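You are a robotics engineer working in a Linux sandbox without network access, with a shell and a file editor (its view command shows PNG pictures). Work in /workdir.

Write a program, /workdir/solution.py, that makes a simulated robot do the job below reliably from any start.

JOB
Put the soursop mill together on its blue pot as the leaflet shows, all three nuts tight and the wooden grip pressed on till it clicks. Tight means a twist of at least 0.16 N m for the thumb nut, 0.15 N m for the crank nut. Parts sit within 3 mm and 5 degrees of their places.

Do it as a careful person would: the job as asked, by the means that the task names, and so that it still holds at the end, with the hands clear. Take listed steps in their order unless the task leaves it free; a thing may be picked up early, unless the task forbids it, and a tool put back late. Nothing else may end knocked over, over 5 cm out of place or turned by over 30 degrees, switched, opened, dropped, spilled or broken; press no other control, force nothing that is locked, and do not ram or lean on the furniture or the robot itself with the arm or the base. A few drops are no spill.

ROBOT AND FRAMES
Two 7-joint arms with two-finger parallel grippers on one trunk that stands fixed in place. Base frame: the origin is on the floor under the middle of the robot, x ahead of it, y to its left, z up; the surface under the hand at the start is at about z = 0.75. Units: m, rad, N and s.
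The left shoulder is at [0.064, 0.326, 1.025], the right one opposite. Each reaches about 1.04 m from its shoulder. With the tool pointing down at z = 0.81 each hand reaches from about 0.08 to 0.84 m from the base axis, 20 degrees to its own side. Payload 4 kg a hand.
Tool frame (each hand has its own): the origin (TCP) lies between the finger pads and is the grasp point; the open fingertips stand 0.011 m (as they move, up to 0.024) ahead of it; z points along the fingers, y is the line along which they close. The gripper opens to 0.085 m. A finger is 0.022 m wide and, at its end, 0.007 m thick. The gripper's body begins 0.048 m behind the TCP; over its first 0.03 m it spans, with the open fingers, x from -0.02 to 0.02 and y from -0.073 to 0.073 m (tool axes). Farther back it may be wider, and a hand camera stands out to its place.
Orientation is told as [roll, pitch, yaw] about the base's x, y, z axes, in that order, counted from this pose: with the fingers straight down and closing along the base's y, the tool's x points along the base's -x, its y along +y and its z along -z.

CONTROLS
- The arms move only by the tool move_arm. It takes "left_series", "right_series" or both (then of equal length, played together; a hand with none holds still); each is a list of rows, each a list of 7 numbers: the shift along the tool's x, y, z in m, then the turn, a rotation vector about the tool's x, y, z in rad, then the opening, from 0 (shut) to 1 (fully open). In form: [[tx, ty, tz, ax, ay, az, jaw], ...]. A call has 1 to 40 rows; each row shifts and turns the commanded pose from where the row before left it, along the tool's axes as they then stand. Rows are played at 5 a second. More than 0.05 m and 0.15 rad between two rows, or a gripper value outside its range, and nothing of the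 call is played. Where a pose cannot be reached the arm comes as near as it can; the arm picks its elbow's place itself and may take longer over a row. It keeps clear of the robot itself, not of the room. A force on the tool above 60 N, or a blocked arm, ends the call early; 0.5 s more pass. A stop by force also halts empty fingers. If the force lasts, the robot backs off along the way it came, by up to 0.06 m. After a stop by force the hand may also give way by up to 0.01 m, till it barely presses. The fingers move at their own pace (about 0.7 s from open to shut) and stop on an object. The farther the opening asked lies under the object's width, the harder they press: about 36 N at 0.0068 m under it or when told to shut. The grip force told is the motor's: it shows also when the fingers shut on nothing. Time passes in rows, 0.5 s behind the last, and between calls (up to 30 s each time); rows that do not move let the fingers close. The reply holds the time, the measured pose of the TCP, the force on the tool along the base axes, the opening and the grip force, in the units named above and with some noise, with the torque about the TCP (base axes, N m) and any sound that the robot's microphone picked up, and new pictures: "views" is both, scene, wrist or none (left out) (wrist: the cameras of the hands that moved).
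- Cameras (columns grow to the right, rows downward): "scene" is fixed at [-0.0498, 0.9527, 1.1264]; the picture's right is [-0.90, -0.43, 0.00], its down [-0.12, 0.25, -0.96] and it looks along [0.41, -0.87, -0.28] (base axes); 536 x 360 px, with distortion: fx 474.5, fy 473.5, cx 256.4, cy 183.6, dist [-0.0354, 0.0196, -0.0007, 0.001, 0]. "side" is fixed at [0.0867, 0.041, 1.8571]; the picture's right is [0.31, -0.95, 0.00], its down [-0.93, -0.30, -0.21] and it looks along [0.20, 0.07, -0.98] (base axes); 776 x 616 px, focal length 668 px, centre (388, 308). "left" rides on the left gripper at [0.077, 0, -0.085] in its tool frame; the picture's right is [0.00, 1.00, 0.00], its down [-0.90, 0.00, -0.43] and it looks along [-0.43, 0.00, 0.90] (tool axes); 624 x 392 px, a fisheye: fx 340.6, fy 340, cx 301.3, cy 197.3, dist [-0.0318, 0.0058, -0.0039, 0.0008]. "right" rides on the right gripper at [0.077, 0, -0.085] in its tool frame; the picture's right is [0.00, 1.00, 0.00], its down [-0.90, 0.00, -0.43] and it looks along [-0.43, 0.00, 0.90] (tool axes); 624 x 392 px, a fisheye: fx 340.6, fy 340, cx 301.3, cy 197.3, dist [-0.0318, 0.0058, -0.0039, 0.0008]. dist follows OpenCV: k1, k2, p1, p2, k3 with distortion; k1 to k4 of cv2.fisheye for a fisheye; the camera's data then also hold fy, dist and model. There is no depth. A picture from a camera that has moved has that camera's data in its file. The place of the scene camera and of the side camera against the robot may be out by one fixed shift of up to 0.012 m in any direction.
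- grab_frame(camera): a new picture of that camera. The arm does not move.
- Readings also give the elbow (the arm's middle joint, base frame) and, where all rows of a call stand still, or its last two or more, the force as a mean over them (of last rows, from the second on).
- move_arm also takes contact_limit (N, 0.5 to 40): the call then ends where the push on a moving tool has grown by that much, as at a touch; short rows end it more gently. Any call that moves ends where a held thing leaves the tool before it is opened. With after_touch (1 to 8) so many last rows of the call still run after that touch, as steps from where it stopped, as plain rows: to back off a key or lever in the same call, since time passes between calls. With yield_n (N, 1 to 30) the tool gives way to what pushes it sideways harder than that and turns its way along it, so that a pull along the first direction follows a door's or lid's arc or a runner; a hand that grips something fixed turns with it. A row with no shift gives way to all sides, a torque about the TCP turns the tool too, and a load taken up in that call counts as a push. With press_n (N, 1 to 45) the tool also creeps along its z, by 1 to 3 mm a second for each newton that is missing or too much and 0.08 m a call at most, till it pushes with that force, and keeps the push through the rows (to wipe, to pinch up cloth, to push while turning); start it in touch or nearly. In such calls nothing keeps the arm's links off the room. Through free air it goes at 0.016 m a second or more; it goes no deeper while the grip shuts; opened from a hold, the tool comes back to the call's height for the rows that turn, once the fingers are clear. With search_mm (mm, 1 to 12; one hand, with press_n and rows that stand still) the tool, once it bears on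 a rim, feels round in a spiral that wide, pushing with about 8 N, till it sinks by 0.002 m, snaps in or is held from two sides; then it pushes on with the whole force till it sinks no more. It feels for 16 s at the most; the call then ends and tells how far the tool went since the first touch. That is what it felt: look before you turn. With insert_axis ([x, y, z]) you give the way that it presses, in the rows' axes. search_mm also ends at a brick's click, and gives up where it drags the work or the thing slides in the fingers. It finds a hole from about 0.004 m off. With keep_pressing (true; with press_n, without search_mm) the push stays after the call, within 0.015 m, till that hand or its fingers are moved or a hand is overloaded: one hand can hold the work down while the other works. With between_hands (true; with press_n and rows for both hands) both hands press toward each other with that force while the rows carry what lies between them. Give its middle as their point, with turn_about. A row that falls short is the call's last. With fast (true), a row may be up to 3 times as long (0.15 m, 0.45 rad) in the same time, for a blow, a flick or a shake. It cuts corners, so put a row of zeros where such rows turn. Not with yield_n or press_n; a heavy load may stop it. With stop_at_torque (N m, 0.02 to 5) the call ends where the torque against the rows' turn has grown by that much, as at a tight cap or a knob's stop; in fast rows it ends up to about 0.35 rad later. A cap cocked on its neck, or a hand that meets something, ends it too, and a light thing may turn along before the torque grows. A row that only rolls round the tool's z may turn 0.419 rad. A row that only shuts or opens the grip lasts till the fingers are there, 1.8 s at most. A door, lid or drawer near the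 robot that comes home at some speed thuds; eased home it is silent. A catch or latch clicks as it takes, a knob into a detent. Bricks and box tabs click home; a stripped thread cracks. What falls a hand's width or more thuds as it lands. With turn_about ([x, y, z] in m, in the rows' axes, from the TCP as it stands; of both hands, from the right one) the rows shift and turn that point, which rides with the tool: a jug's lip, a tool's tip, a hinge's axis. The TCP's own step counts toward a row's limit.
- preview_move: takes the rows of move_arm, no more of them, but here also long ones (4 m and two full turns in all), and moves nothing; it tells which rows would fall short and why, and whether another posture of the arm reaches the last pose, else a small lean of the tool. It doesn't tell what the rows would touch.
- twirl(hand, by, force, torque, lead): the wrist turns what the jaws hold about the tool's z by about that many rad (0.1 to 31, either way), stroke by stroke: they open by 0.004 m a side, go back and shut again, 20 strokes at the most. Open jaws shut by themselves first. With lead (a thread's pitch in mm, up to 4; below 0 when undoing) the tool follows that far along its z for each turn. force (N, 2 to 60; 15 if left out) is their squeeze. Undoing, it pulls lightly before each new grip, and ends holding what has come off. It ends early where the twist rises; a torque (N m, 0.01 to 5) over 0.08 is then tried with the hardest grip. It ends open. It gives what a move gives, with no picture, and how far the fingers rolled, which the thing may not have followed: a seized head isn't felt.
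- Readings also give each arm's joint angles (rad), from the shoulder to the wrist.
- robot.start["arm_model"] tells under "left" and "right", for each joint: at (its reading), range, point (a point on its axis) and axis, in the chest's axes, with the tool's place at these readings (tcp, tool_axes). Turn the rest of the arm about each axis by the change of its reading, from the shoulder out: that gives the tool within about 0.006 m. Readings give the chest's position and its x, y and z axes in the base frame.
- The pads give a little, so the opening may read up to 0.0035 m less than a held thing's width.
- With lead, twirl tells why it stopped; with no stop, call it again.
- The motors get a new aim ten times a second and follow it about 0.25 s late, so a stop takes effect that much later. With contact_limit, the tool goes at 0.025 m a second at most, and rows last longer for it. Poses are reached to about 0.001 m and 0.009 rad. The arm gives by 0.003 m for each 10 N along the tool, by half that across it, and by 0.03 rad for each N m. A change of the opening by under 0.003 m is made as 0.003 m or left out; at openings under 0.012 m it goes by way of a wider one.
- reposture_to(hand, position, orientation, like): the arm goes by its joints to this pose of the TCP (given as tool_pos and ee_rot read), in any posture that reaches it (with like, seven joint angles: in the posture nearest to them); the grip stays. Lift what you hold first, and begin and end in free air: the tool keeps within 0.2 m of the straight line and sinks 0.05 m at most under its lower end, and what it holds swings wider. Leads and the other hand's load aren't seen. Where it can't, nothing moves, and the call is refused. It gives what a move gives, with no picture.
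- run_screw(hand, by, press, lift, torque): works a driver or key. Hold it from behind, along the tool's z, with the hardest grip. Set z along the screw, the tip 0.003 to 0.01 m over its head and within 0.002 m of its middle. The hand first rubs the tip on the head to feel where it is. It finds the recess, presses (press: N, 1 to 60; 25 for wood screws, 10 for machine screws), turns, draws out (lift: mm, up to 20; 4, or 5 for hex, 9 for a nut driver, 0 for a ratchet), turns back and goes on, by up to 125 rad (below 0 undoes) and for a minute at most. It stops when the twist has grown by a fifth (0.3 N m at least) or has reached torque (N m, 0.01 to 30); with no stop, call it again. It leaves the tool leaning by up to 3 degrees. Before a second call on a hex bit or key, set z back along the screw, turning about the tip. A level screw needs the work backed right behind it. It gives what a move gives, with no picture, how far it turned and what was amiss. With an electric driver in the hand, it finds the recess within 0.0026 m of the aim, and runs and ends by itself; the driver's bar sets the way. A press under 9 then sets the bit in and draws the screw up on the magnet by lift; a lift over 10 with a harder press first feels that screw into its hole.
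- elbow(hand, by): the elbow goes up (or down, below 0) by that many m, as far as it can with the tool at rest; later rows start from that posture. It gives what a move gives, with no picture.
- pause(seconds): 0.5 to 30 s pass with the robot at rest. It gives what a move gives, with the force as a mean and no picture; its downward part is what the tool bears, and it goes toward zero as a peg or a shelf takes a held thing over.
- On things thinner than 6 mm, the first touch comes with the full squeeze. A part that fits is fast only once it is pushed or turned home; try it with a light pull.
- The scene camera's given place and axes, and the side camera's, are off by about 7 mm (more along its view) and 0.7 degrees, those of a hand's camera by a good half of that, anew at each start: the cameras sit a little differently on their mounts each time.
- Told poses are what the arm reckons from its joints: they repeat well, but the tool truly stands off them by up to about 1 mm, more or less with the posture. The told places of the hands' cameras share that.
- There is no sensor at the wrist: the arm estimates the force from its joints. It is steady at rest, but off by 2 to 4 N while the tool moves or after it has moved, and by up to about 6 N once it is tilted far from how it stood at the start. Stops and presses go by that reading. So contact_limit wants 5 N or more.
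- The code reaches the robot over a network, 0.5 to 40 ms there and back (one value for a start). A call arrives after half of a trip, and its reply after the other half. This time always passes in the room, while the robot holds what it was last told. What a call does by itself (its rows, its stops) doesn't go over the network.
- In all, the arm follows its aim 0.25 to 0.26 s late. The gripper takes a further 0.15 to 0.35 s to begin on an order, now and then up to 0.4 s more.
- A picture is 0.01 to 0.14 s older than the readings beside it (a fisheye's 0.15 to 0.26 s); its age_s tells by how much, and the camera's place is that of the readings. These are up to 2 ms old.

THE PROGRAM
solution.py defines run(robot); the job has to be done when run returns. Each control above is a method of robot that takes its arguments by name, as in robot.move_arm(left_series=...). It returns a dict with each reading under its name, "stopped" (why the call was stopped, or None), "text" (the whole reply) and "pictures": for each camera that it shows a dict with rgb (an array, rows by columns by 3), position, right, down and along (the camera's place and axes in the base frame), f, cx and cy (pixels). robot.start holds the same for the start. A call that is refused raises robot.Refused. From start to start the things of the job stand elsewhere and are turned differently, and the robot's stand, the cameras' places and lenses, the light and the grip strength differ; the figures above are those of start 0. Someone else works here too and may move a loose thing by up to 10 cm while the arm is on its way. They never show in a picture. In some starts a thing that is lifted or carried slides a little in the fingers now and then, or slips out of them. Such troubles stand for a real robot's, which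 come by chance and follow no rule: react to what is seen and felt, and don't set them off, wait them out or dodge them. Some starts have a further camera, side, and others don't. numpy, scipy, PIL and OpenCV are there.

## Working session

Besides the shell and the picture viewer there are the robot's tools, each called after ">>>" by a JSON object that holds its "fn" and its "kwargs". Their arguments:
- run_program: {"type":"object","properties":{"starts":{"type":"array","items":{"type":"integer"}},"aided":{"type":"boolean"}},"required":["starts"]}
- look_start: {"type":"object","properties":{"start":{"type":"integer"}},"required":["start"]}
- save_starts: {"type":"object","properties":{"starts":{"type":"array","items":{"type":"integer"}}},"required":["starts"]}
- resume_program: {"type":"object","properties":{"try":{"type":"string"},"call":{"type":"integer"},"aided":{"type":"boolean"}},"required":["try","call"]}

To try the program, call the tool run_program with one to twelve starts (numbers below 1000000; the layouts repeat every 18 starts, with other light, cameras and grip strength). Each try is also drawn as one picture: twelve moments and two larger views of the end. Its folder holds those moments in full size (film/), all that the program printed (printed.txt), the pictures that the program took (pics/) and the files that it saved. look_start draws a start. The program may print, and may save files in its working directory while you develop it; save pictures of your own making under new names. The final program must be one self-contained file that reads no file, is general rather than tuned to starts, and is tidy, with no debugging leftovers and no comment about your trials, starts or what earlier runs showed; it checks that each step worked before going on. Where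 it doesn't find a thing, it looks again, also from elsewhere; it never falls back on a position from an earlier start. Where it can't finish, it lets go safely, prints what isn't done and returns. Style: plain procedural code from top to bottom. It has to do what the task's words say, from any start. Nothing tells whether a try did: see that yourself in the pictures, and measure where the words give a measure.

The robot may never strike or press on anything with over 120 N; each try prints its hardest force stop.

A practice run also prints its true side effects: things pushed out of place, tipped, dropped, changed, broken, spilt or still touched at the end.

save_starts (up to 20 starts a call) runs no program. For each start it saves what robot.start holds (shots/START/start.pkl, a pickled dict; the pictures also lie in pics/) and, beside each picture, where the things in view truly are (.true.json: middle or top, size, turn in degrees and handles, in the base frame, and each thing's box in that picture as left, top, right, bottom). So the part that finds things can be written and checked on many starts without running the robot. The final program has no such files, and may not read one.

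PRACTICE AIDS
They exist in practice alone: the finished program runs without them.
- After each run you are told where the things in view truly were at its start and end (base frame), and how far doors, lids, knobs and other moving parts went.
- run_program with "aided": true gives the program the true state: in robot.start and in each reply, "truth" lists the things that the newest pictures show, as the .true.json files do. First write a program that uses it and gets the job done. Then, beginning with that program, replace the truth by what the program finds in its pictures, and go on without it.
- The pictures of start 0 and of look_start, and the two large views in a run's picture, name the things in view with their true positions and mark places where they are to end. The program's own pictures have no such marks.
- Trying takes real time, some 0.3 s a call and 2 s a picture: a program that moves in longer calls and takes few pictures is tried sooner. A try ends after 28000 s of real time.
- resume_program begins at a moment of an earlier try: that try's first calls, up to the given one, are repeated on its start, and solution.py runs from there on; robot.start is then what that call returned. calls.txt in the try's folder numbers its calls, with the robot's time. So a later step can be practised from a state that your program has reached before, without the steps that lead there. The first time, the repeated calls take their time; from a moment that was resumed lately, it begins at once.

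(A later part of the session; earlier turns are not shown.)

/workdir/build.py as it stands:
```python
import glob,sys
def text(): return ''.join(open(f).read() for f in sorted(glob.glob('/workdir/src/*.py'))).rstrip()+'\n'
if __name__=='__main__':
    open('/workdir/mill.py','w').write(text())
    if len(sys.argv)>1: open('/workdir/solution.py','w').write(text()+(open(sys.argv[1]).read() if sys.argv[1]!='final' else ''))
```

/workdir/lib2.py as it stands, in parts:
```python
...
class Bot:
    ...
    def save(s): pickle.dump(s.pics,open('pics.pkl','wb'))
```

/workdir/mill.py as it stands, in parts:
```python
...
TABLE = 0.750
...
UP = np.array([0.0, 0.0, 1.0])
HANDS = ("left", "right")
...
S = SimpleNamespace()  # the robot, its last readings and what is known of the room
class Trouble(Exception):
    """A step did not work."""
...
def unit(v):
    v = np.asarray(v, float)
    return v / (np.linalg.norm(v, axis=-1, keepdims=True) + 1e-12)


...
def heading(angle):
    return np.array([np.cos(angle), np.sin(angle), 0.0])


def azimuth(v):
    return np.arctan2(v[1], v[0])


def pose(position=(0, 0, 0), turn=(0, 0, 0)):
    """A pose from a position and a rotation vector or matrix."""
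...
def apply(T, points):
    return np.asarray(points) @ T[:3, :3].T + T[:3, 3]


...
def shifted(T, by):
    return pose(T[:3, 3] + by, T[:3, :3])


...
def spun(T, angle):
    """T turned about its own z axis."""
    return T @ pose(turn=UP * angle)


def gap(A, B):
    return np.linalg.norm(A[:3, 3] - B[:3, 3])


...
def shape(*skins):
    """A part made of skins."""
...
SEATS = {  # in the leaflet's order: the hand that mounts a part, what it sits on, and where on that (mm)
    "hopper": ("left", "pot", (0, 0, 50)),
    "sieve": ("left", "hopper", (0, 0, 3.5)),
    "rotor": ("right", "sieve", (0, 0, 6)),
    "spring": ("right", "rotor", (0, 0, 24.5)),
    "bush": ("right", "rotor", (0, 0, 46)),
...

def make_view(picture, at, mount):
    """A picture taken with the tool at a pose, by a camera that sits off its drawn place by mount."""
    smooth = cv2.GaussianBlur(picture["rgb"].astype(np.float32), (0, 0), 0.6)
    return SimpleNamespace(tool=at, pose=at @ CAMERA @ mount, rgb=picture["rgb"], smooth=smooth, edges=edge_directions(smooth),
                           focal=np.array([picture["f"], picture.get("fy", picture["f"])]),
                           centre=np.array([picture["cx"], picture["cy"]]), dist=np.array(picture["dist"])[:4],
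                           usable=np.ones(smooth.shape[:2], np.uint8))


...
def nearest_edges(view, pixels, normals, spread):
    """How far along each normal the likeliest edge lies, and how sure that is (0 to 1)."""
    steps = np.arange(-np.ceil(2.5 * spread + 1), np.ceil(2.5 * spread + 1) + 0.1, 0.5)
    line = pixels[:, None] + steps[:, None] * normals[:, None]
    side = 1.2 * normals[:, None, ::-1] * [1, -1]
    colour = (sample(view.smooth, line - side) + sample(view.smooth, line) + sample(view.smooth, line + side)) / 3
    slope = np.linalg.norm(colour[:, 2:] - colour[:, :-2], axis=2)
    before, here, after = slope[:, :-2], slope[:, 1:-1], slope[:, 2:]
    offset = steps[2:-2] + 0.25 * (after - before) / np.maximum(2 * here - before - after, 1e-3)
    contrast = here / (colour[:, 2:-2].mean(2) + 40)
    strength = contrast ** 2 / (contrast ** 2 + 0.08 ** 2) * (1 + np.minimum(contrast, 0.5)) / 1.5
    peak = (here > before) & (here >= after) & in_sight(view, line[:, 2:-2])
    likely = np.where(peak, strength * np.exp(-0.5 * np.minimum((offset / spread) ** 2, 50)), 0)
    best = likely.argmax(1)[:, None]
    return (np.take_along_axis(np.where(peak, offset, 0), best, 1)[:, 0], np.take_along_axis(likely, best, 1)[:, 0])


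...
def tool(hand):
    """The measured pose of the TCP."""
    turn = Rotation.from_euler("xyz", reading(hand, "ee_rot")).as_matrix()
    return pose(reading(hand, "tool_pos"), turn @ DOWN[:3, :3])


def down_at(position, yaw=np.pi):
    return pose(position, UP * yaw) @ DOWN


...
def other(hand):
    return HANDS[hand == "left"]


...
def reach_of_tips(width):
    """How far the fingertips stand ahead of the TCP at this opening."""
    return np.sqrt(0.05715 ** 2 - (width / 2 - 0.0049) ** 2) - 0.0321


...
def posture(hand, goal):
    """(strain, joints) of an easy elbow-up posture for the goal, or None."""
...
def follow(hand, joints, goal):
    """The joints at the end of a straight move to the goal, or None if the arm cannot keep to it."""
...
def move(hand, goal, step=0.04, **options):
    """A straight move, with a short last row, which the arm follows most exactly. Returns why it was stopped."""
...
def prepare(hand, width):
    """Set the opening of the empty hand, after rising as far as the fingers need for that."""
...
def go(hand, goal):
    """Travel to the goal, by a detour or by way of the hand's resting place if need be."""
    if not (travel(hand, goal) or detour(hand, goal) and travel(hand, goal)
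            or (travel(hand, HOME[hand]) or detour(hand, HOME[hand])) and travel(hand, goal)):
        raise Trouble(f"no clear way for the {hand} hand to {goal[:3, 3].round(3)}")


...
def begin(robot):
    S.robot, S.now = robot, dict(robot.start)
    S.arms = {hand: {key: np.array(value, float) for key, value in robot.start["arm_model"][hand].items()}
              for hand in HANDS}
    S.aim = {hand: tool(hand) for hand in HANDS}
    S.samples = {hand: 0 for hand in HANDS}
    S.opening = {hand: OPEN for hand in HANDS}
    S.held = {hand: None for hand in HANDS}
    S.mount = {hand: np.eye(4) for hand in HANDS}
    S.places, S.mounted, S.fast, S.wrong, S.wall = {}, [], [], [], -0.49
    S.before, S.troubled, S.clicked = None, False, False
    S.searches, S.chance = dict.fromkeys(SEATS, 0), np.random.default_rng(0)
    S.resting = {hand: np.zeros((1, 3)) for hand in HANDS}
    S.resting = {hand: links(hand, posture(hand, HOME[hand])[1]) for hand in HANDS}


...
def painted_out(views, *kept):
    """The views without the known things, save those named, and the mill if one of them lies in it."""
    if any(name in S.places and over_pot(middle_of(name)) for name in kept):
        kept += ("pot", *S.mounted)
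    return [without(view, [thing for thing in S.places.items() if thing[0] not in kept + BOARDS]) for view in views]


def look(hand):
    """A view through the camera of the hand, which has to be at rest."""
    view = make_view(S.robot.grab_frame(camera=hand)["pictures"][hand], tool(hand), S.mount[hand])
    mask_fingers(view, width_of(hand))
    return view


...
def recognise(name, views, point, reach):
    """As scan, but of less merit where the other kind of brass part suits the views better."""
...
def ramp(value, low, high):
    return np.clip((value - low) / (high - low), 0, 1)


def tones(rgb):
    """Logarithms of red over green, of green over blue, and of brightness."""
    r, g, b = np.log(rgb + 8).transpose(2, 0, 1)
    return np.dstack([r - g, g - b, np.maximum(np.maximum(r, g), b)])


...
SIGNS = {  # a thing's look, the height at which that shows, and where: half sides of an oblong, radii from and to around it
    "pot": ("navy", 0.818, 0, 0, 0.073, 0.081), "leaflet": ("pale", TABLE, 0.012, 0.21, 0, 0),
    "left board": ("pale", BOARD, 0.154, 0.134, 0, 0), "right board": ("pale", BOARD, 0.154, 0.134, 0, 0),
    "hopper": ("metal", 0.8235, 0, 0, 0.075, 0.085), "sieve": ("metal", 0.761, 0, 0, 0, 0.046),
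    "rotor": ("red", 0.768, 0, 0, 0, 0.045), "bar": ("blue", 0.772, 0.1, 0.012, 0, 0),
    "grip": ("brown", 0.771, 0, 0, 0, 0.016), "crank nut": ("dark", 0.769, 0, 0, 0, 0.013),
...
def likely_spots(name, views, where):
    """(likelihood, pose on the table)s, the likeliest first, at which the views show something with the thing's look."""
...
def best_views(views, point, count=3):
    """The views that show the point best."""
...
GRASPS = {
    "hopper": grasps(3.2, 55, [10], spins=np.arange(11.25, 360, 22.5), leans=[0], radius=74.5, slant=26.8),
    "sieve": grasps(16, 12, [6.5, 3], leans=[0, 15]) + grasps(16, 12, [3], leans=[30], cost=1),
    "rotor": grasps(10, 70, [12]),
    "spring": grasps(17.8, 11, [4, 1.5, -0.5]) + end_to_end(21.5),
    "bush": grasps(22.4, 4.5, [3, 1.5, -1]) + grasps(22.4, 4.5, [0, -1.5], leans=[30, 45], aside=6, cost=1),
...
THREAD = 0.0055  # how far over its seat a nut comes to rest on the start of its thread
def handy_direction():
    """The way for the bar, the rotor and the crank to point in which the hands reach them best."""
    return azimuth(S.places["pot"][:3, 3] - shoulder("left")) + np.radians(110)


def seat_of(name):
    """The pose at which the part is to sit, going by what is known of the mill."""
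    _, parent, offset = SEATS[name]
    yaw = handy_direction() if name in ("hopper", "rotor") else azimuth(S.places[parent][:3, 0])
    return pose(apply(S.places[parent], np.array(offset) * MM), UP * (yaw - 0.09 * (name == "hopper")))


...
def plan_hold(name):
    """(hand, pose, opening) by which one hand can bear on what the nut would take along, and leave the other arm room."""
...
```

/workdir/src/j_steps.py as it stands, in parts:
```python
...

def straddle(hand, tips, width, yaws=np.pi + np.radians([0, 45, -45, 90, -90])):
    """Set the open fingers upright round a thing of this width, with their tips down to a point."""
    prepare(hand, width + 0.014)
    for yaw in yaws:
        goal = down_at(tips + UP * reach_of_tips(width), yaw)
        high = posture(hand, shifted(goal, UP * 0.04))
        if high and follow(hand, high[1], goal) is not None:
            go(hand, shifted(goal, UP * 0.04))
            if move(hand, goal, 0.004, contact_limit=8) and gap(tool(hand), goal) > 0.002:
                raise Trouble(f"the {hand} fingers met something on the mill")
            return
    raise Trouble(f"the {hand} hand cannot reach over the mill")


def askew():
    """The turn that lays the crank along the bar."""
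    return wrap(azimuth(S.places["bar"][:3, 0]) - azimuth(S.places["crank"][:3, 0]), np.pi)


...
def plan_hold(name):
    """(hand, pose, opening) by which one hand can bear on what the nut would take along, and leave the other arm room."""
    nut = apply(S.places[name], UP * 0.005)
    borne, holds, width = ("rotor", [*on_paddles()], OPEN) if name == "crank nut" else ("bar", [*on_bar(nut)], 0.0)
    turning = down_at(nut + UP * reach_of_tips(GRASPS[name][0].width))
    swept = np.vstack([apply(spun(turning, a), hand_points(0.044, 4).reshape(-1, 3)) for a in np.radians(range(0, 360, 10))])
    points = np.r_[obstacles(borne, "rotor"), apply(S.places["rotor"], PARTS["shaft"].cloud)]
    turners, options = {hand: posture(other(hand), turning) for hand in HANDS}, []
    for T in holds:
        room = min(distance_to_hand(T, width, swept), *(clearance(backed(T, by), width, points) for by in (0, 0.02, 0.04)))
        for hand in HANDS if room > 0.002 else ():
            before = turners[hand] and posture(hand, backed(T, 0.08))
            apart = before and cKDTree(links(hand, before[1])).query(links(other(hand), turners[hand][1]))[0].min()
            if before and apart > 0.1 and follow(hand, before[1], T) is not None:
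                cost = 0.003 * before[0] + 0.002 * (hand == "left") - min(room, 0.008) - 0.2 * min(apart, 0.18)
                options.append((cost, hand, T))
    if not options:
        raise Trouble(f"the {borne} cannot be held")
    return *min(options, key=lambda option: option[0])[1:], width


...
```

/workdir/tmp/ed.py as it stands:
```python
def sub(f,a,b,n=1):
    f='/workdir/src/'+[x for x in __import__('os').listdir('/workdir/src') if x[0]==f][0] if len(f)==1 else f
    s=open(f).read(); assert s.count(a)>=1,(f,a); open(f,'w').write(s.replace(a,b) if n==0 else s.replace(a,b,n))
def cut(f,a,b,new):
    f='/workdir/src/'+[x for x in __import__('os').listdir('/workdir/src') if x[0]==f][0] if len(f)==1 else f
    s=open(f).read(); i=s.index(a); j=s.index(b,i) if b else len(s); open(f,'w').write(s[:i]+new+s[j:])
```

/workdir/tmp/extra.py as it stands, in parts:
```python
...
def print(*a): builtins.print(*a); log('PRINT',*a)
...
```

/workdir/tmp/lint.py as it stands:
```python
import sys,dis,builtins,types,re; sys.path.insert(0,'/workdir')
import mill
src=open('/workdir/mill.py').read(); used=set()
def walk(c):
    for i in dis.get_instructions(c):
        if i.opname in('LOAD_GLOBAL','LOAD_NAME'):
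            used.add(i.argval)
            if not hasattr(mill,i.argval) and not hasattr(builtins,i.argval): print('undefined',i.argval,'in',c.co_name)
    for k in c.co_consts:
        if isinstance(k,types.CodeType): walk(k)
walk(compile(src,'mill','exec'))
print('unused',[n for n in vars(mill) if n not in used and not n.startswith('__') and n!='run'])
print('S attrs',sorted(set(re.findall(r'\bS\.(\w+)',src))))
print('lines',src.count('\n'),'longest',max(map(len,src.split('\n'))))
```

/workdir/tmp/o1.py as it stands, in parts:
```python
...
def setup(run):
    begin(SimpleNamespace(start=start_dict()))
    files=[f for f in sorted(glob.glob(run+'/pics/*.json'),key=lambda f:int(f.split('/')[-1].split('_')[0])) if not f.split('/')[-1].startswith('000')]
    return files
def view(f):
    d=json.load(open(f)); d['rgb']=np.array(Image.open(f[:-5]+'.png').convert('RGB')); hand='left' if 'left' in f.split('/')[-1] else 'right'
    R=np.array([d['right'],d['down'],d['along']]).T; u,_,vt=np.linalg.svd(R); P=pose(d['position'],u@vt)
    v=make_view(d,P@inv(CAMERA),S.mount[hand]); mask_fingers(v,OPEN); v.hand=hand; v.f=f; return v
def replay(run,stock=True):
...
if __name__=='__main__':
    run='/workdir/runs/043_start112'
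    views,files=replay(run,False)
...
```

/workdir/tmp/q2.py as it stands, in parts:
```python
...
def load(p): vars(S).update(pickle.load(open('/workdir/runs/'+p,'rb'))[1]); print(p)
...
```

View /workdir/tmp/o2.png

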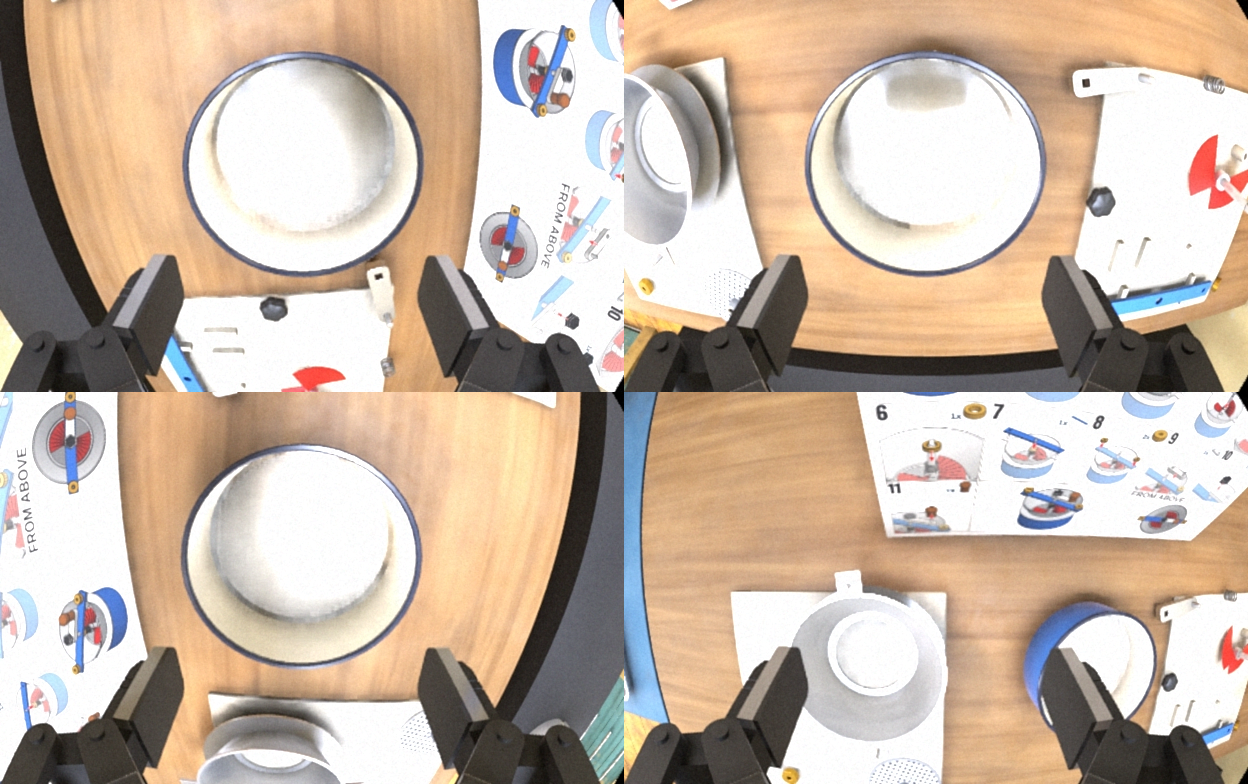

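```bash
cd /workdir && cat > tmp/o3.py <<'E'
import sys; sys.path.insert(0,'/workdir/tmp')
from o1 import *
def build(x,y,dyaw,rot,upto):
    setup('/workdir/runs/043_start107'); S.wall=-0.58
    S.places['pot']=pose([x,y,TABLE]); S.places['leaflet']=pose([x+0.235,y+0.03,TABLE])
    for n in SEATS:
        T=seat_of(n)
        if n=='hopper': T=spun(T,dyaw)
        if n=='rotor': T=spun(T,rot)
        if n=='crank' and T[:3,0]@heading(handy_direction())<0: T=spun(T,np.pi)
        S.places[n]=shifted(T,UP*THREAD*(n==upto)); S.mounted.append(n)
        if n==upto: break
def can(hand,name):
    width=GRASPS[name][0].width
    for yaw in np.pi+np.radians([0,45,-45,90,-90]):
        goal=down_at(apply(S.places[name],UP*0.005)+UP*reach_of_tips(width),yaw); high=posture(hand,shifted(goal,UP*0.04))
        if high and follow(hand,high[1],goal) is not None: return True
    return False
if __name__=='__main__':
  for x,y in ((0.64,0.036),(0.66,0.0),(0.68,0.05),(0.62,0.12),(0.67,0.13),(0.57,-0.02),(0.405,0.134),(0.5,0.05)):
    row=[]
    for name in ('first thumb nut','second thumb nut','crank nut'):
        build(x,y,0,0,name)
        try: h,T,w=plan_hold(name); row.append(f'turner {other(h)} {can(other(h),name)}')
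        except Trouble as t: row.append(str(t))
    print(x,y,row,flush=True)
E
timeout 300 python3 tmp/o3.py
```

```text
0.64 0.036 ['turner left True', 'turner right True', 'turner right False']
0.66 0.0 ['turner left True', 'turner right True', 'turner right False']
0.68 0.05 ['turner left True', 'turner right True', 'the rotor cannot be held']
0.62 0.12 ['turner left True', 'turner right True', 'turner left True']
0.67 0.13 ['turner left True', 'the bar cannot be held', 'turner left True']
0.57 -0.02 ['turner left True', 'turner right True', 'turner left True']
0.405 0.134 ['turner left True', 'turner right True', 'turner left True']
0.5 0.05 ['turner left True', 'turner right True', 'turner left True']
```

```bash
cd /workdir && cat > tmp/o4.py <<'E'
import sys; sys.path.insert(0,'/workdir/tmp')
from o1 import *
seen={}
for f in glob.glob('/workdir/runs/*/pics/000_left.png')+glob.glob('/workdir/runs/*/pics/000_right.png'):
    key=(int(f.split('start')[1].split('/')[0].split('_')[0]),f.split('_')[-1][:-4])
    if key in seen: continue
    rgb=np.array(Image.open(f).convert('RGB')).astype(np.float32); t=tones(rgb); warm=(t[...,0]>0.12)&(t[...,0]<0.45)&(t[...,1]>0.1)
    seen[key]=(np.median(rgb[warm][:,0]),warm.mean(),(rgb.min(2)>245).mean())
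v=sorted(seen.items(),key=lambda x:-x[1][0]); print(len(v),np.percentile([x[1][0] for x in v],[5,25,50,75,90,95]),min(x[1][1] for x in v))
print([(k,int(a),round(float(c),2)) for k,(a,b,c) in v[:22]])
print([(k,int(seen[k][0])) for k in sorted(seen) if k[0]>=103])
E
timeout 100 python3 tmp/o4.py
cat > tmp/e1.py <<'E'
from ed import *
cut('j','def straddle(','def askew(','''def way_down(hand, tips, width, yaws=np.pi + np.radians([0, 45, -45, 90, -90])):
    """(pose over it, pose) by which the upright hand can bring its tips down to a point, or None."""
    for rise, yaw in product((0.04, 0.028), yaws):
        goal = down_at(tips + UP * reach_of_tips(width), yaw)
        high = posture(hand, shifted(goal, UP * rise))
        if high and follow(hand, high[1], goal) is not None:
            return shifted(goal, UP * rise), goal
    return None


def straddle(hand, tips, width, *yaws):
    """Set the open fingers upright round a thing of this width, with their tips down to a point."""
    way = way_down(hand, tips, width, *yaws)
    if way is None:
        raise Trouble(f"the {hand} hand cannot reach over the mill")
    prepare(hand, width + 0.014)
    go(hand, way[0])
    if move(hand, way[1], 0.004, contact_limit=8) and gap(tool(hand), way[1]) > 0.002:
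        raise Trouble(f"the {hand} fingers met something on the mill")


''')
sub('j','''    turners, options = {hand: posture(other(hand), turning) for hand in HANDS}, []
''','''    ways, options = {hand: way_down(other(hand), nut, GRASPS[name][0].width) for hand in HANDS}, []
    turners = {hand: ways[hand] and posture(other(hand), turning) for hand in HANDS}
''')
sub('j','''                cost = 0.003 * before[0] + 0.002 * (hand == "left") - min(room, 0.008) - 0.2 * min(apart, 0.18)
                options.append((cost, hand, T))''','''                cost = 0.003 * before[0] + 0.002 * (hand == "left") - min(room, 0.008) - 0.2 * min(apart, 0.18)
                options.append((cost - gap(*ways[hand]), hand, T))''')
E
cat tmp/ed.py | head -20; PYTHONPATH=tmp python3 tmp/e1.py; python3 build.py; grep -n "def straddle" -A14 src/j_steps.py | head -20; grep -n "def askew" src/j_steps.py
sed -i 's/^def can(hand,name):/def can(hand,name):\n    w=way_down(hand,apply(S.places[name],UP*0.005),GRASPS[name][0].width); return w and round(gap(*w),3), w and round(clearance(w[0],GRASPS[name][0].width+0.014,obstacles()),4)\ndef can0(hand,name):/' tmp/o3.py; timeout 200 python3 tmp/o3.py
```

```text
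102 [124.05 147.25 157.5  170.   182.9  192.9 ] 0.2827748888016745
[((112, 'left'), 228, 0.31), ((106, 'left'), 226, 0.25), ((79, 'right'), 210, 0.19), ((56, 'right'), 200, 0.07), ((98, 'right'), 193, 0.12), ((104, 'right'), 193, 0.1), ((92, 'left'), 191, 0.07), ((56, 'left'), 190, 0.11), ((92, 'right'), 188, 0.07), ((95, 'left'), 186, 0.06), ((99, 'left'), 183, 0.1), ((55, 'left'), 182, 0.12), ((101, 'right'), 182, 0.15), ((93, 'left'), 179, 0.11), ((110, 'right'), 179, 0.03), ((72, 'right'), 179, 0.08), ((84, 'left'), 177, 0.14), ((54, 'right'), 176, 0.12), ((113, 'left'), 175, 0.0), ((68, 'left'), 175, 0.01), ((103, 'right'), 175, 0.12), ((113, 'right'), 174, 0.06)]
[((103, 'left'), 143), ((103, 'right'), 175), ((104, 'left'), 155), ((104, 'right'), 193), ((105, 'left'), 149), ((105, 'right'), 155), ((106, 'left'), 226), ((106, 'right'), 163), ((107, 'left'), 128), ((107, 'right'), 123), ((108, 'left'), 143), ((108, 'right'), 123), ((109, 'left'), 170), ((109, 'right'), 162), ((110, 'left'), 161), ((110, 'right'), 179), ((111, 'left'), 156), ((111, 'right'), 163), ((112, 'left'), 228), ((112, 'right'), 173), ((113, 'left'), 175), ((113, 'right'), 174), ((114, 'left'), 162), ((114, 'right'), 150)]
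def sub(f,a,b,n=1):
    f='/workdir/src/'+[x for x in __import__('os').listdir('/workdir/src') if x[0]==f][0] if len(f)==1 else f
    s=open(f).read(); assert s.count(a)>=1,(f,a); open(f,'w').write(s.replace(a,b) if n==0 else s.replace(a,b,n))
def cut(f,a,b,new):
    f='/workdir/src/'+[x for x in __import__('os').listdir('/workdir/src') if x[0]==f][0] if len(f)==1 else f
    s=open(f).read(); i=s.index(a); j=s.index(b,i) if b else len(s); open(f,'w').write(s[:i]+new+s[j:])
199:def straddle(hand, tips, width, *yaws):
200-    """Set the open fingers upright round a thing of this width, with their tips down to a point."""
201-    way = way_down(hand, tips, width, *yaws)
202-    if way is None:
203-        raise Trouble(f"the {hand} hand cannot reach over the mill")
204-    prepare(hand, width + 0.014)
205-    go(hand, way[0])
206-    if move(hand, way[1], 0.004, contact_limit=8) and gap(tool(hand), way[1]) > 0.002:
207-        raise Trouble(f"the {hand} fingers met something on the mill")
208-
209-
210-def askew():
211-    """The turn that lays the crank along the bar."""
212-    return wrap(azimuth(S.places["bar"][:3, 0]) - azimuth(S.places["crank"][:3, 0]), np.pi)
213-
210:def askew():
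0.64 0.036 ['turner left (np.float64(0.04), np.float64(0.0312))', 'turner right (np.float64(0.04), np.float64(0.0312))', 'turner right (np.float64(0.028), np.float64(0.0204))']
0.66 0.0 ['turner left (np.float64(0.04), np.float64(0.0312))', 'turner right (np.float64(0.04), np.float64(0.0312))', 'turner right (np.float64(0.028), np.float64(0.0205))']
0.68 0.05 ['turner left (np.float64(0.04), np.float64(0.0312))', 'turner right (np.float64(0.04), np.float64(0.0312))', 'the rotor cannot be held']
0.62 0.12 ['turner left (np.float64(0.04), np.float64(0.0312))', 'turner right (np.float64(0.04), np.float64(0.0312))', 'turner left (np.float64(0.04), np.float64(0.0318))']
0.67 0.13 ['turner left (np.float64(0.04), np.float64(0.0312))', 'the bar cannot be held', 'turner left (np.float64(0.04), np.float64(0.0318))']
0.57 -0.02 ['turner left (np.float64(0.04), np.float64(0.0312))', 'turner right (np.float64(0.04), np.float64(0.0312))', 'turner left (np.float64(0.04), np.float64(0.0318))']
0.405 0.134 ['turner left (np.float64(0.04), np.float64(0.0312))', 'turner right (np.float64(0.04), np.float64(0.0312))', 'turner left (np.float64(0.04), np.float64(0.0318))']
0.5 0.05 ['turner left (np.float64(0.04), np.float64(0.0312))', 'turner right (np.float64(0.04), np.float64(0.0312))', 'turner left (np.float64(0.04), np.float64(0.0318))']
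```

```bash
cd /workdir && cat > tmp/e1.py <<'E'
from ed import *
sub('d','''def make_view(picture, at, mount):''','''def glare_in(rgb):
    """How much a picture of the table is overexposed (0 to 1), going by the brightness of the wood."""
    tone = tones(rgb.astype(np.float32))
    wood = rgb[(tone[..., 0] > 0.12) & (tone[..., 0] < 0.45) & (tone[..., 1] > 0.1)]
    return float(ramp(np.median(wood[:, 0]), 195, 225)) if len(wood) else 0.0


def make_view(picture, at, mount, glare):''')
sub('d','''usable=np.ones(smooth.shape[:2], np.uint8))''','''usable=np.ones(smooth.shape[:2], np.uint8), glare=glare)''')
sub('d','''    """How far along each normal the likeliest edge lies, and how sure that is (0 to 1)."""''','''    """How far along each normal the likeliest edge lies, and how sure that is (0 to 1).

    Glare flattens the edges between bright things, so these then count for more.
    """''')
sub('d','''    contrast = here / (colour[:, 2:-2].mean(2) + 40)
''','''    light = colour[:, 2:-2].mean(2)
    contrast = here / (light + 40) * (1 + view.glare * ramp(light, 170, 235))
''')
sub('g','tool(hand), S.mount[hand])\n    mask_fingers','tool(hand), S.mount[hand], S.glare[hand])\n    mask_fingers')
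sub('f','''    S.places, S.mounted, S.fast,''','''    S.glare = {hand: glare_in(robot.start["pictures"][hand]["rgb"]) for hand in HANDS}
    S.places, S.mounted, S.fast,''')
E
PYTHONPATH=tmp python3 tmp/e1.py; python3 build.py; grep -n "make_view\|SimpleNamespace(" src/*.py; sed -i 's/S.mount\[hand\]); mask/S.mount[hand],S.glare[hand]); mask/' tmp/o1.py
cat > tmp/o5.py <<'E'
import sys; sys.path.insert(0,'/workdir/tmp')
from o1 import *
run='/workdir/runs/043_start112'
views,files=replay(run,False)
print({h:glare_in(np.array(Image.open(f'{run}/pics/000_{h}.png').convert('RGB'))) for h in HANDS},S.glare)
P=np.array([.506,.289,.799]); cl=[]
for f in files[20:]:
    d=json.load(open(f)); r=P-d['position']
    if np.linalg.norm(r)<0.33 and unit(r)@d['along']>0.97: cl.append(f)
print([f.split('/')[-1] for f in cl]); cl=[view(f) for f in cl[:3]]
for g in (0,1,2):
    for v in cl+views: v.glare=g*(v.hand=='left')
    sc,T=recognise('hopper',cl,P,0.012) if cl else (0,np.eye(4)); print('glare',g,'close',round(sc,2),T[:3,3].round(4),round(np.degrees(azimuth(T[:3,0]))))
    un=painted_out(views)
    for name in ('hopper','sieve'):
        out=[]
        for l,s in likely_spots(name,un,S.table)[:3]:
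            p=apply(s,UP*(SIGNS[name][1]-TABLE)); sc,T=recognise(name,best_views(un,p),p,0.028); out.append((round(float(sc),2),T[:3,3].round(3).tolist()))
        print('  ',name,out)
    print('   false hopper on pot',round(recognise('hopper',[view(f) for f in files if f.split('/')[-1][:3] in ('164','167','171')],np.array([.49,.031,.85]),0.05)[0],2)) if 0 else None
if cl: Image.fromarray(np.hstack([v.rgb for v in cl[:2]])).save('/workdir/tmp/o2.png')
E
timeout 200 python3 tmp/o5.py
```

```text
src/a_head.py:23:S = SimpleNamespace()  # the robot, its last readings and what is known of the room
src/b_shape.py:59:    part = SimpleNamespace(**{key: np.concatenate([s[key] for s in skins]) for key in skins[0]})
src/d_vision.py:17:def make_view(picture, at, mount, glare):
src/d_vision.py:20:    return SimpleNamespace(tool=at, pose=at @ CAMERA @ mount, rgb=picture["rgb"], smooth=smooth, edges=edge_directions(smooth),
src/g_look.py:20:    return SimpleNamespace(**{**vars(view), "usable": view.usable * (1 - cv2.dilate(covered, np.ones((5, 5))))})
src/g_look.py:36:    view = make_view(S.robot.grab_frame(camera=hand)["pictures"][hand], tool(hand), S.mount[hand], S.glare[hand])
src/i_grasp.py:11:                found.append(SimpleNamespace(pose=G, width=width * MM, cost=cost + 0.1 * (depths[0] - depth)))
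src/i_grasp.py:132:    own = SimpleNamespace(**{**vars(view), "pose": inv(view.tool) @ view.pose})
src/i_grasp.py:170:    S.held[hand] = SimpleNamespace(name=name, pose=held, width=width, seen=seen_in_hand(name, held, look(hand))[0])
{'left': 1.0, 'right': 0.0} {'left': 0.0, 'right': 0.0}
['174_left.json', '177_left.json', '180_left.json']
glare 0 close 0.32 [0.5057 0.2887 0.7579] -173
   hopper [(0.26, [0.506, 0.288, 0.758]), (0.15, [0.251, -0.216, 0.758]), (0.1, [0.375, -0.258, 0.758])]
   sieve [(0.36, [0.303, 0.252, 0.758])]
glare 1 close 0.41 [0.5057 0.2887 0.7579] -173
   hopper [(0.34, [0.506, 0.289, 0.758]), (0.16, [0.251, -0.217, 0.758]), (0.1, [0.375, -0.258, 0.758])]
   sieve [(0.43, [0.303, 0.252, 0.758])]
glare 2 close 0.46 [0.5058 0.2887 0.7579] -173
   hopper [(0.39, [0.506, 0.289, 0.758]), (0.16, [0.251, -0.217, 0.758]), (0.1, [0.375, -0.258, 0.758])]
   sieve [(0.47, [0.303, 0.252, 0.758])]
```

```bash
cd /workdir && cat mk.sh; grep -n "match(\|> 0\.[0-9]* *$" src/i_grasp.py | head -20; grep -n "def let_go" -A16 src/i_grasp.py
```

```text
cd /workdir && cat tmp/dev.py "$@" > tmp/extra.py && python3 build.py tmp/extra.py && python3 -c "import solution"
136:    seen = max(found, key=lambda T: match(name, T, [own]) + 0.05 * (T is found[0]))
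138:    return seen, match(name, seen, [own]), np.linalg.norm(here - there, axis=1).max()
160:    if gap(seen, T) > (0.003 if tilt(T) < 1 else 0.005) or match(name, seen, views) < 0.2:
189:def let_go(hand, room=0.01):
190-    """Open the fingers a little and draw them back."""
191-    S.held[hand] = None
192-    set_opening(hand, width_of(hand) + room)
193-    move(hand, backed(S.aim[hand], 0.01), 0.005)
194-    move(hand, backed(S.aim[hand], 0.04), 0.02)
195-    rest()
196-    if gap(tool(hand), S.aim[hand]) > 0.003:
197-        lose_aim(hand)
198-
199-
200-def set_down(hand, places):
201-    """Put the held part down at one of the free places."""
202-    load = S.held[hand]
203-    goal = best_goal(hand, load.name, load.pose, load.width, places, 0.05)
204-    if goal is None:
205-        raise Trouble(f"no place to set the {load.name} down")
```

```bash
cd /workdir && sed -i 's/(1 + view.glare \* ramp(light, 170, 235))/(1 + 1.5 * view.glare * ramp(light, 170, 235))/' src/d_vision.py && python3 build.py final && python3 tmp/lint.py && cp solution.py tmp/final_044.py && cat > tmp/x44.py <<'E'


import time as _time
_T0, _END = _time.time(), __END__
_note, _advance, _run = note, advance, run
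class OutOfTime(Exception): pass
def note(reply):
    if _time.time() > _END or _time.time() - _T0 > 36 * 60:
        raise OutOfTime("practice time limit")
    return _note(reply)
def advance(name):
    if "thumb nut" in name and S.places["pot"][0, 3] > 0.55:
        print("practice: skipping", name); return True
    done = _advance(name)
    print(f"{(_time.time() - _T0) / 60:.1f} min", name, "checked" if done else "worked on", flush=True)
    return done
def run(robot):
    _run(robot)
    raise OutOfTime("practice build")
E
sed -i "s/__END__/$(date -d '20:05' +%s)/" tmp/x44.py && python3 build.py tmp/x44.py && python3 -c "import solution" && (nohup sh -c 'sleep 420; cp /workdir/tmp/final_044.py /workdir/solution.py' >/dev/null 2>&1 &)
```

```text
unused []
S attrs ['aim', 'arms', 'before', 'chance', 'clicked', 'fast', 'glare', 'held', 'mount', 'mounted', 'now', 'opening', 'places', 'resting', 'robot', 'samples', 'searches', 'table', 'troubled', 'wall', 'wrong']
lines 1937 longest 140
```

>>> {"fn": "run_program", "kwargs": {"starts": [112,107,106], "aided": true}}

```text
start 112: the program crashed; ended at 1370 s after 703 calls; force stops 0; side effects: none; picture: runs/044_start112/film.png
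truly, at the start (base frame, m): enamel catch pot middle [0.49, 0.031, 0.785], turned 93.0 degrees; mill hopper middle [0.506, 0.289, 0.799], turned 6.0 degrees; sieve disc middle [0.307, 0.255, 0.768], turned -22.0 degrees; red paddle rotor middle [0.481, -0.295, 0.809], turned 12.0 degrees; coil spring middle [0.578, -0.252, 0.769], turned -89.0 degrees; brass bush middle [0.309, -0.404, 0.76], turned -16.0 degrees; bridge bar middle [0.314, -0.263, 0.771], turned -88.0 degrees; crank arm middle [0.56, -0.123, 0.773], turned -77.0 degrees; thumb nut middle [0.394, 0.482, 0.761], turned -18.0 degrees; thumb nut middle [0.31, 0.42, 0.766], turned 168.0 degrees; crank nut middle [0.449, -0.131, 0.767], turned 39.0 degrees; wooden crank grip middle [0.27, -0.159, 0.771], turned 86.0 degrees; soursop mill parts board middle [0.424, 0.339, 0.754], turned -90.0 degrees; soursop mill leaflet middle [0.744, 0.065, 0.883], turned -88.0 degrees; soursop mill parts board middle [0.424, -0.259, 0.764], turned -88.0 degrees
truly, at the end (base frame, m): enamel catch pot middle [0.491, 0.03, 0.785], turned 94.0 degrees; mill hopper middle [0.492, 0.03, 0.841], turned -110.0 degrees; sieve disc middle [0.493, 0.03, 0.814], turned -23.0 degrees; red paddle rotor middle [0.493, 0.03, 0.861], turned 75.0 degrees; coil spring middle [0.492, 0.03, 0.845], turned -84.0 degrees; brass bush middle [0.493, 0.03, 0.861], turned 73.0 degrees; bridge bar middle [0.492, 0.03, 0.869], turned 69.0 degrees; crank arm middle [0.56, -0.123, 0.773], turned -77.0 degrees; thumb nut middle [0.394, 0.482, 0.761], turned -18.0 degrees; thumb nut middle [0.524, 0.114, 0.88], turned 166.0 degrees; crank nut middle [0.449, -0.131, 0.767], turned 39.0 degrees; wooden crank grip middle [0.607, -0.369, 0.771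], turned -152.0 degrees; soursop mill leaflet middle [0.744, 0.065, 0.883], turned -88.0 degrees; soursop mill parts board middle [0.424, -0.259, 0.764], turned -88.0 degrees; soursop mill parts board middle [0.424, 0.339, 0.754], turned -90.0 degrees
Trouble: the grip slipped out of the fingers.
Trouble: the grip slipped out of the fingers.
9.1 min hopper worked on
9.3 min hopper checked
10.3 min sieve worked on
10.5 min sieve checked
11.7 min rotor worked on
11.9 min rotor checked
12.9 min spring worked on
13.2 min spring checked
15.0 min bush worked on
15.2 min bush checked
16.5 min bar worked on
16.6 min bar checked
Traceback (most recent call last):
  File "solution.py", line 1955, in run
    _run(robot)
    ~~~~^^^^^^^
  File "solution.py", line 1928, in run
    while lacking and any(attempt(advance, lacking[0]) for _ in range(8)):
                      ~~~^^^^^^^^^^^^^^^^^^^^^^^^^^^^^^^^^^^^^^^^^^^^^^^^
  File "solution.py", line 1928, in <genexpr>
    while lacking and any(attempt(advance, lacking[0]) for _ in range(8)):
                          ~~~~~~~^^^^^^^^^^^^^^^^^^^^^
  File "solution.py", line 1916, in attempt
    return step(*arguments)
  File "solution.py", line 1951, in advance
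    done = _advance(name)
  File "solution.py", line 1870, in advance
    tighten(hand, name, seat)
    ~~~~~~~^^^^^^^^^^^^^^^^^^
  File "solution.py", line 1823, in tighten
    lift_off(holder)
    ~~~~~~~~^^^^^^^^
  File "solution.py", line 1776, in lift_off
    move(hand, shifted(tool(hand), UP * 0.004), 0.002)
    ~~~~^^^^^^^^^^^^^^^^^^^^^^^^^^^^^^^^^^^^^^^^^^^^^^
  File "solution.py", line 655, in move
    return play(hand, poses, **options)
  File "solution.py", line 639, in play
    reply = note(S.robot.move_arm(**{hand + "_series": rows}, views="none", **options))
  File "solution.py", line 1946, in note
    raise OutOfTime("practice time limit")
<run_path>.OutOfTime: practice time limit

start 107: the program crashed; ended at 1393 s after 723 calls; force stops 0; side effects: none; picture: runs/044_start107/film.png
truly, at the start (base frame, m): enamel catch pot middle [0.638, 0.036, 0.785], turned 10.0 degrees; mill hopper middle [0.665, 0.459, 0.799], turned -27.0 degrees; sieve disc middle [0.443, 0.245, 0.768], turned 130.0 degrees; red paddle rotor middle [0.72, -0.296, 0.809], turned -174.0 degrees; coil spring middle [0.586, -0.294, 0.769], turned 4.0 degrees; brass bush middle [0.647, -0.241, 0.763], turned -169.0 degrees; bridge bar middle [0.48, -0.303, 0.771], turned -81.0 degrees; crank arm middle [0.591, -0.203, 0.776], turned 31.0 degrees; thumb nut middle [0.496, 0.47, 0.766], turned 45.0 degrees; thumb nut middle [0.504, 0.419, 0.766], turned 69.0 degrees; crank nut middle [0.711, -0.179, 0.767], turned -19.0 degrees; wooden crank grip middle [0.61, -0.353, 0.771], turned -171.0 degrees; soursop mill parts board middle [0.589, -0.286, 0.764], turned -81.0 degrees; soursop mill parts board middle [0.584, 0.352, 0.754], turned -86.0 degrees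; soursop mill leaflet middle [0.872, 0.106, 0.883], turned -88.0 degrees
truly, at the end (base frame, m): enamel catch pot middle [0.638, 0.035, 0.785], turned 10.0 degrees; mill hopper middle [0.638, 0.033, 0.841], turned -104.0 degrees; sieve disc middle [0.639, 0.034, 0.814], turned 136.0 degrees; red paddle rotor middle [0.639, 0.035, 0.861], turned -104.0 degrees; coil spring middle [0.638, 0.034, 0.845], turned -65.0 degrees; brass bush middle [0.639, 0.036, 0.861], turned 177.0 degrees; bridge bar middle [0.639, 0.034, 0.869], turned 76.0 degrees; crank arm middle [0.646, 0.062, 0.905], turned 75.0 degrees; thumb nut middle [0.496, 0.47, 0.766], turned 45.0 degrees; thumb nut middle [0.504, 0.419, 0.766], turned 69.0 degrees; crank nut middle [0.639, 0.036, 0.911], turned -42.0 degrees; wooden crank grip middle [0.653, 0.09, 0.922], turned -116.0 degrees
5.4 min hopper worked on
5.6 min hopper checked
6.6 min sieve worked on
6.8 min sieve checked
7.9 min rotor worked on
8.1 min rotor checked
9.3 min spring worked on
9.5 min spring checked
10.5 min bush worked on
10.8 min bush checked
12.2 min bar worked on
12.4 min bar checked
practice: skipping first thumb nut
practice: skipping second thumb nut
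14.3 min crank worked on
14.5 min crank checked
29.9 min crank nut worked on
30.2 min crank nut checked
31.6 min grip worked on
32.5 min grip worked on
32.8 min grip checked
The mill is together.
Traceback (most recent call last):
  File "solution.py", line 1956, in run
    raise OutOfTime("practice build")
<run_path>.OutOfTime: practice build

start 106: the program crashed; ended at 1362 s after 672 calls; force stops 0; side effects: mill rotor is still touched; picture: runs/044_start106/film.png
truly, at the start (base frame, m): enamel catch pot middle [0.588, 0.017, 0.785], turned -125.0 degrees; mill hopper middle [0.654, 0.338, 0.799], turned -36.0 degrees; sieve disc middle [0.43, 0.227, 0.768], turned -90.0 degrees; red paddle rotor middle [0.672, -0.454, 0.809], turned -62.0 degrees; coil spring middle [0.466, -0.292, 0.769], turned -62.0 degrees; brass bush middle [0.401, -0.168, 0.755], turned -118.0 degrees; bridge bar middle [0.419, -0.328, 0.771], turned -91.0 degrees; crank arm middle [0.343, -0.398, 0.76], turned -90.0 degrees; thumb nut middle [0.418, 0.431, 0.761], turned 33.0 degrees; thumb nut middle [0.402, 0.322, 0.766], turned 57.0 degrees; crank nut middle [0.527, -0.242, 0.767], turned -110.0 degrees; wooden crank grip middle [0.633, -0.246, 0.771], turned 100.0 degrees; soursop mill parts board middle [0.529, -0.33, 0.764], turned -91.0 degrees; soursop mill parts board middle [0.525, 0.287, 0.754], turned -90.0 degrees
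truly, at the end (base frame, m): enamel catch pot middle [0.588, 0.017, 0.785], turned -125.0 degrees; mill hopper middle [0.588, 0.016, 0.841], turned -107.0 degrees; sieve disc middle [0.589, 0.015, 0.814], turned -92.0 degrees; red paddle rotor middle [0.587, 0.017, 0.861], turned -108.0 degrees; coil spring middle [0.588, 0.017, 0.845], turned -112.0 degrees; brass bush middle [0.587, 0.018, 0.861], turned 171.0 degrees; bridge bar middle [0.587, 0.017, 0.869], turned -107.0 degrees; crank arm middle [0.593, 0.045, 0.905], turned 72.0 degrees; thumb nut middle [0.418, 0.431, 0.761], turned 33.0 degrees; thumb nut middle [0.402, 0.322, 0.766], turned 57.0 degrees; crank nut middle [0.585, 0.019, 0.911], turned -141.0 degrees; wooden crank grip middle [0.595, -0.308, 0.779], turned 159.0 degrees; soursop mill parts board middle [0.525, 0.287, 0.754], turned -90.0 degrees; soursop mill leaflet middle [0.836, -0.07, 0.883], turned -88.0 degrees; soursop mill parts board middle [0.529, -0.33, 0.764], turned -91.0 degrees
5.5 min hopper worked on
5.7 min hopper checked
6.6 min sieve worked on
6.8 min sieve checked
7.9 min rotor worked on
8.1 min rotor checked
9.3 min spring worked on
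9.5 min spring checked
10.8 min bush worked on
11.0 min bush checked
12.3 min bar worked on
12.5 min bar checked
practice: skipping first thumb nut
practice: skipping second thumb nut
15.7 min crank worked on
15.9 min crank checked
Traceback (most recent call last):
  File "solution.py", line 1955, in run
    _run(robot)
    ~~~~^^^^^^^
  File "solution.py", line 1928, in run
    while lacking and any(attempt(advance, lacking[0]) for _ in range(8)):
                      ~~~^^^^^^^^^^^^^^^^^^^^^^^^^^^^^^^^^^^^^^^^^^^^^^^^
  File "solution.py", line 1928, in <genexpr>
    while lacking and any(attempt(advance, lacking[0]) for _ in range(8)):
                          ~~~~~~~^^^^^^^^^^^^^^^^^^^^^
  File "solution.py", line 1916, in attempt
    return step(*arguments)
  File "solution.py", line 1951, in advance
    done = _advance(name)
  File "solution.py", line 1870, in advance
    tighten(hand, name, seat)
    ~~~~~~~^^^^^^^^^^^^^^^^^^
  File "solution.py", line 1820, in tighten
    screw_down(turner, name, seat)
    ~~~~~~~~~~^^^^^^^^^^^^^^^^^^^^
  File "solution.py", line 1790, in screw_down
    reply = note(S.robot.twirl(hand=hand, lead=1.0, **stroke))
  File "solution.py", line 1946, in note
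    raise OutOfTime("practice time limit")
<run_path>.OutOfTime: practice time limit
```

```bash
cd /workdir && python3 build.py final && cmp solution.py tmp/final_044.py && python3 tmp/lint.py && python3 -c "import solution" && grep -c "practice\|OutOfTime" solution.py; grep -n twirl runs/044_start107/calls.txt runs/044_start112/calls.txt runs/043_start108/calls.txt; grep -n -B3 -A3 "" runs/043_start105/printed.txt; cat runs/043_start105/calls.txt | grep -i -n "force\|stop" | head
```

```text
unused []
S attrs ['aim', 'arms', 'before', 'chance', 'clicked', 'fast', 'glare', 'held', 'mount', 'mounted', 'now', 'opening', 'places', 'resting', 'robot', 'samples', 'searches', 'table', 'troubled', 'wall', 'wrong']
lines 1937 longest 140
0
runs/044_start107/calls.txt:578:578 994.9 s twirl
runs/044_start107/calls.txt:581:581 1064.3 s twirl
runs/044_start107/calls.txt:584:584 1123.7 s twirl
runs/044_start107/calls.txt:587:587 1139.6 s twirl
runs/044_start107/calls.txt:590:590 1163.9 s twirl
runs/044_start112/calls.txt:671:671 1151.4 s twirl
runs/044_start112/calls.txt:674:674 1213.9 s twirl
runs/044_start112/calls.txt:677:677 1268.1 s twirl
runs/044_start112/calls.txt:680:680 1283.2 s twirl
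runs/044_start112/calls.txt:683:683 1301.3 s twirl
runs/044_start112/calls.txt:686:686 1324.2 s twirl
runs/044_start112/calls.txt:689:689 1339.1 s twirl
runs/044_start112/calls.txt:692:692 1357.8 s twirl
runs/043_start108/calls.txt:486:486 878.6 s twirl
runs/043_start108/calls.txt:489:489 941.7 s twirl
runs/043_start108/calls.txt:492:492 995.7 s twirl
runs/043_start108/calls.txt:495:495 1010.6 s twirl
runs/043_start108/calls.txt:498:498 1027.3 s twirl
runs/043_start108/calls.txt:585:585 1232.6 s twirl
runs/043_start108/calls.txt:588:588 1294.0 s twirl
runs/043_start108/calls.txt:591:591 1360.4 s twirl
runs/043_start108/calls.txt:594:594 1376.0 s twirl
runs/043_start108/calls.txt:597:597 1391.7 s twirl
runs/043_start108/calls.txt:774:774 1753.6 s twirl
runs/043_start108/calls.txt:777:777 1825.9 s twirl
runs/043_start108/calls.txt:780:780 1886.8 s twirl
runs/043_start108/calls.txt:783:783 1902.4 s twirl
runs/043_start108/calls.txt:786:786 1917.6 s twirl
1:Trouble: the right hand fell short of [ 0.36 -0.36  1.15].
2:The mill is together.
```

```bash
cd /workdir && ls runs/043_start105/film | tr '\n' ' ' && python3 - <<'E'
from PIL import Image, ImageDraw
import glob
ims=[]
for s in range(103,115):
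    im=Image.open(f'runs/043_start{s}/film.png').convert('RGB'); w,h=im.size
    im=im.crop((w*3//4,400,w,600)).resize((480,300)); ImageDraw.Draw(im).text((400,4),str(s),fill=(255,255,0)); ims.append(im)
sheet=Image.new('RGB',(1920,900))
for i,im in enumerate(ims): sheet.paste(im,(i%4*480,i//4*300))
sheet.save('tmp/ends043.png')
E
awk '{print}' runs/043_start105/calls.txt | cut -c1-80 | awk 'NF>4' | head; grep -n "#" solution.py | grep -v -- "-------" | cut -c1-170
```

```text
00_0s.png 01_52s.png 02_92s.png 03_208s.png 04_339s.png 05_469s.png 06_717s.png 07_933s.png 08_1210s.png 09_1576s.png 10_1902s.png 11_2289s.png 23:S = SimpleNamespace()  # the robot, its last readings and what is known of the room
252:SEATS = {  # in the leaflet's order: the hand that mounts a part, what it sits on, and where on that (mm)
444:EASY = np.array([0.2, 0.0, 1.2])  # a part is easy to stand up when its top points here
882:WAYS = {  # degrees: the tilts at which a part rests on a flat top, others at which it may be found, and its spins
1087:SIGNS = {  # a thing's look, the height at which that shows, and where: half sides of an oblong, radii from and to around it
1483:SNUG, TIGHT_ENOUGH, TIGHT = 0.1, 0.2, 0.32  # twists in N m
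1485:THREAD = 0.0055  # how far over its seat a nut comes to rest on the start of its thread
```

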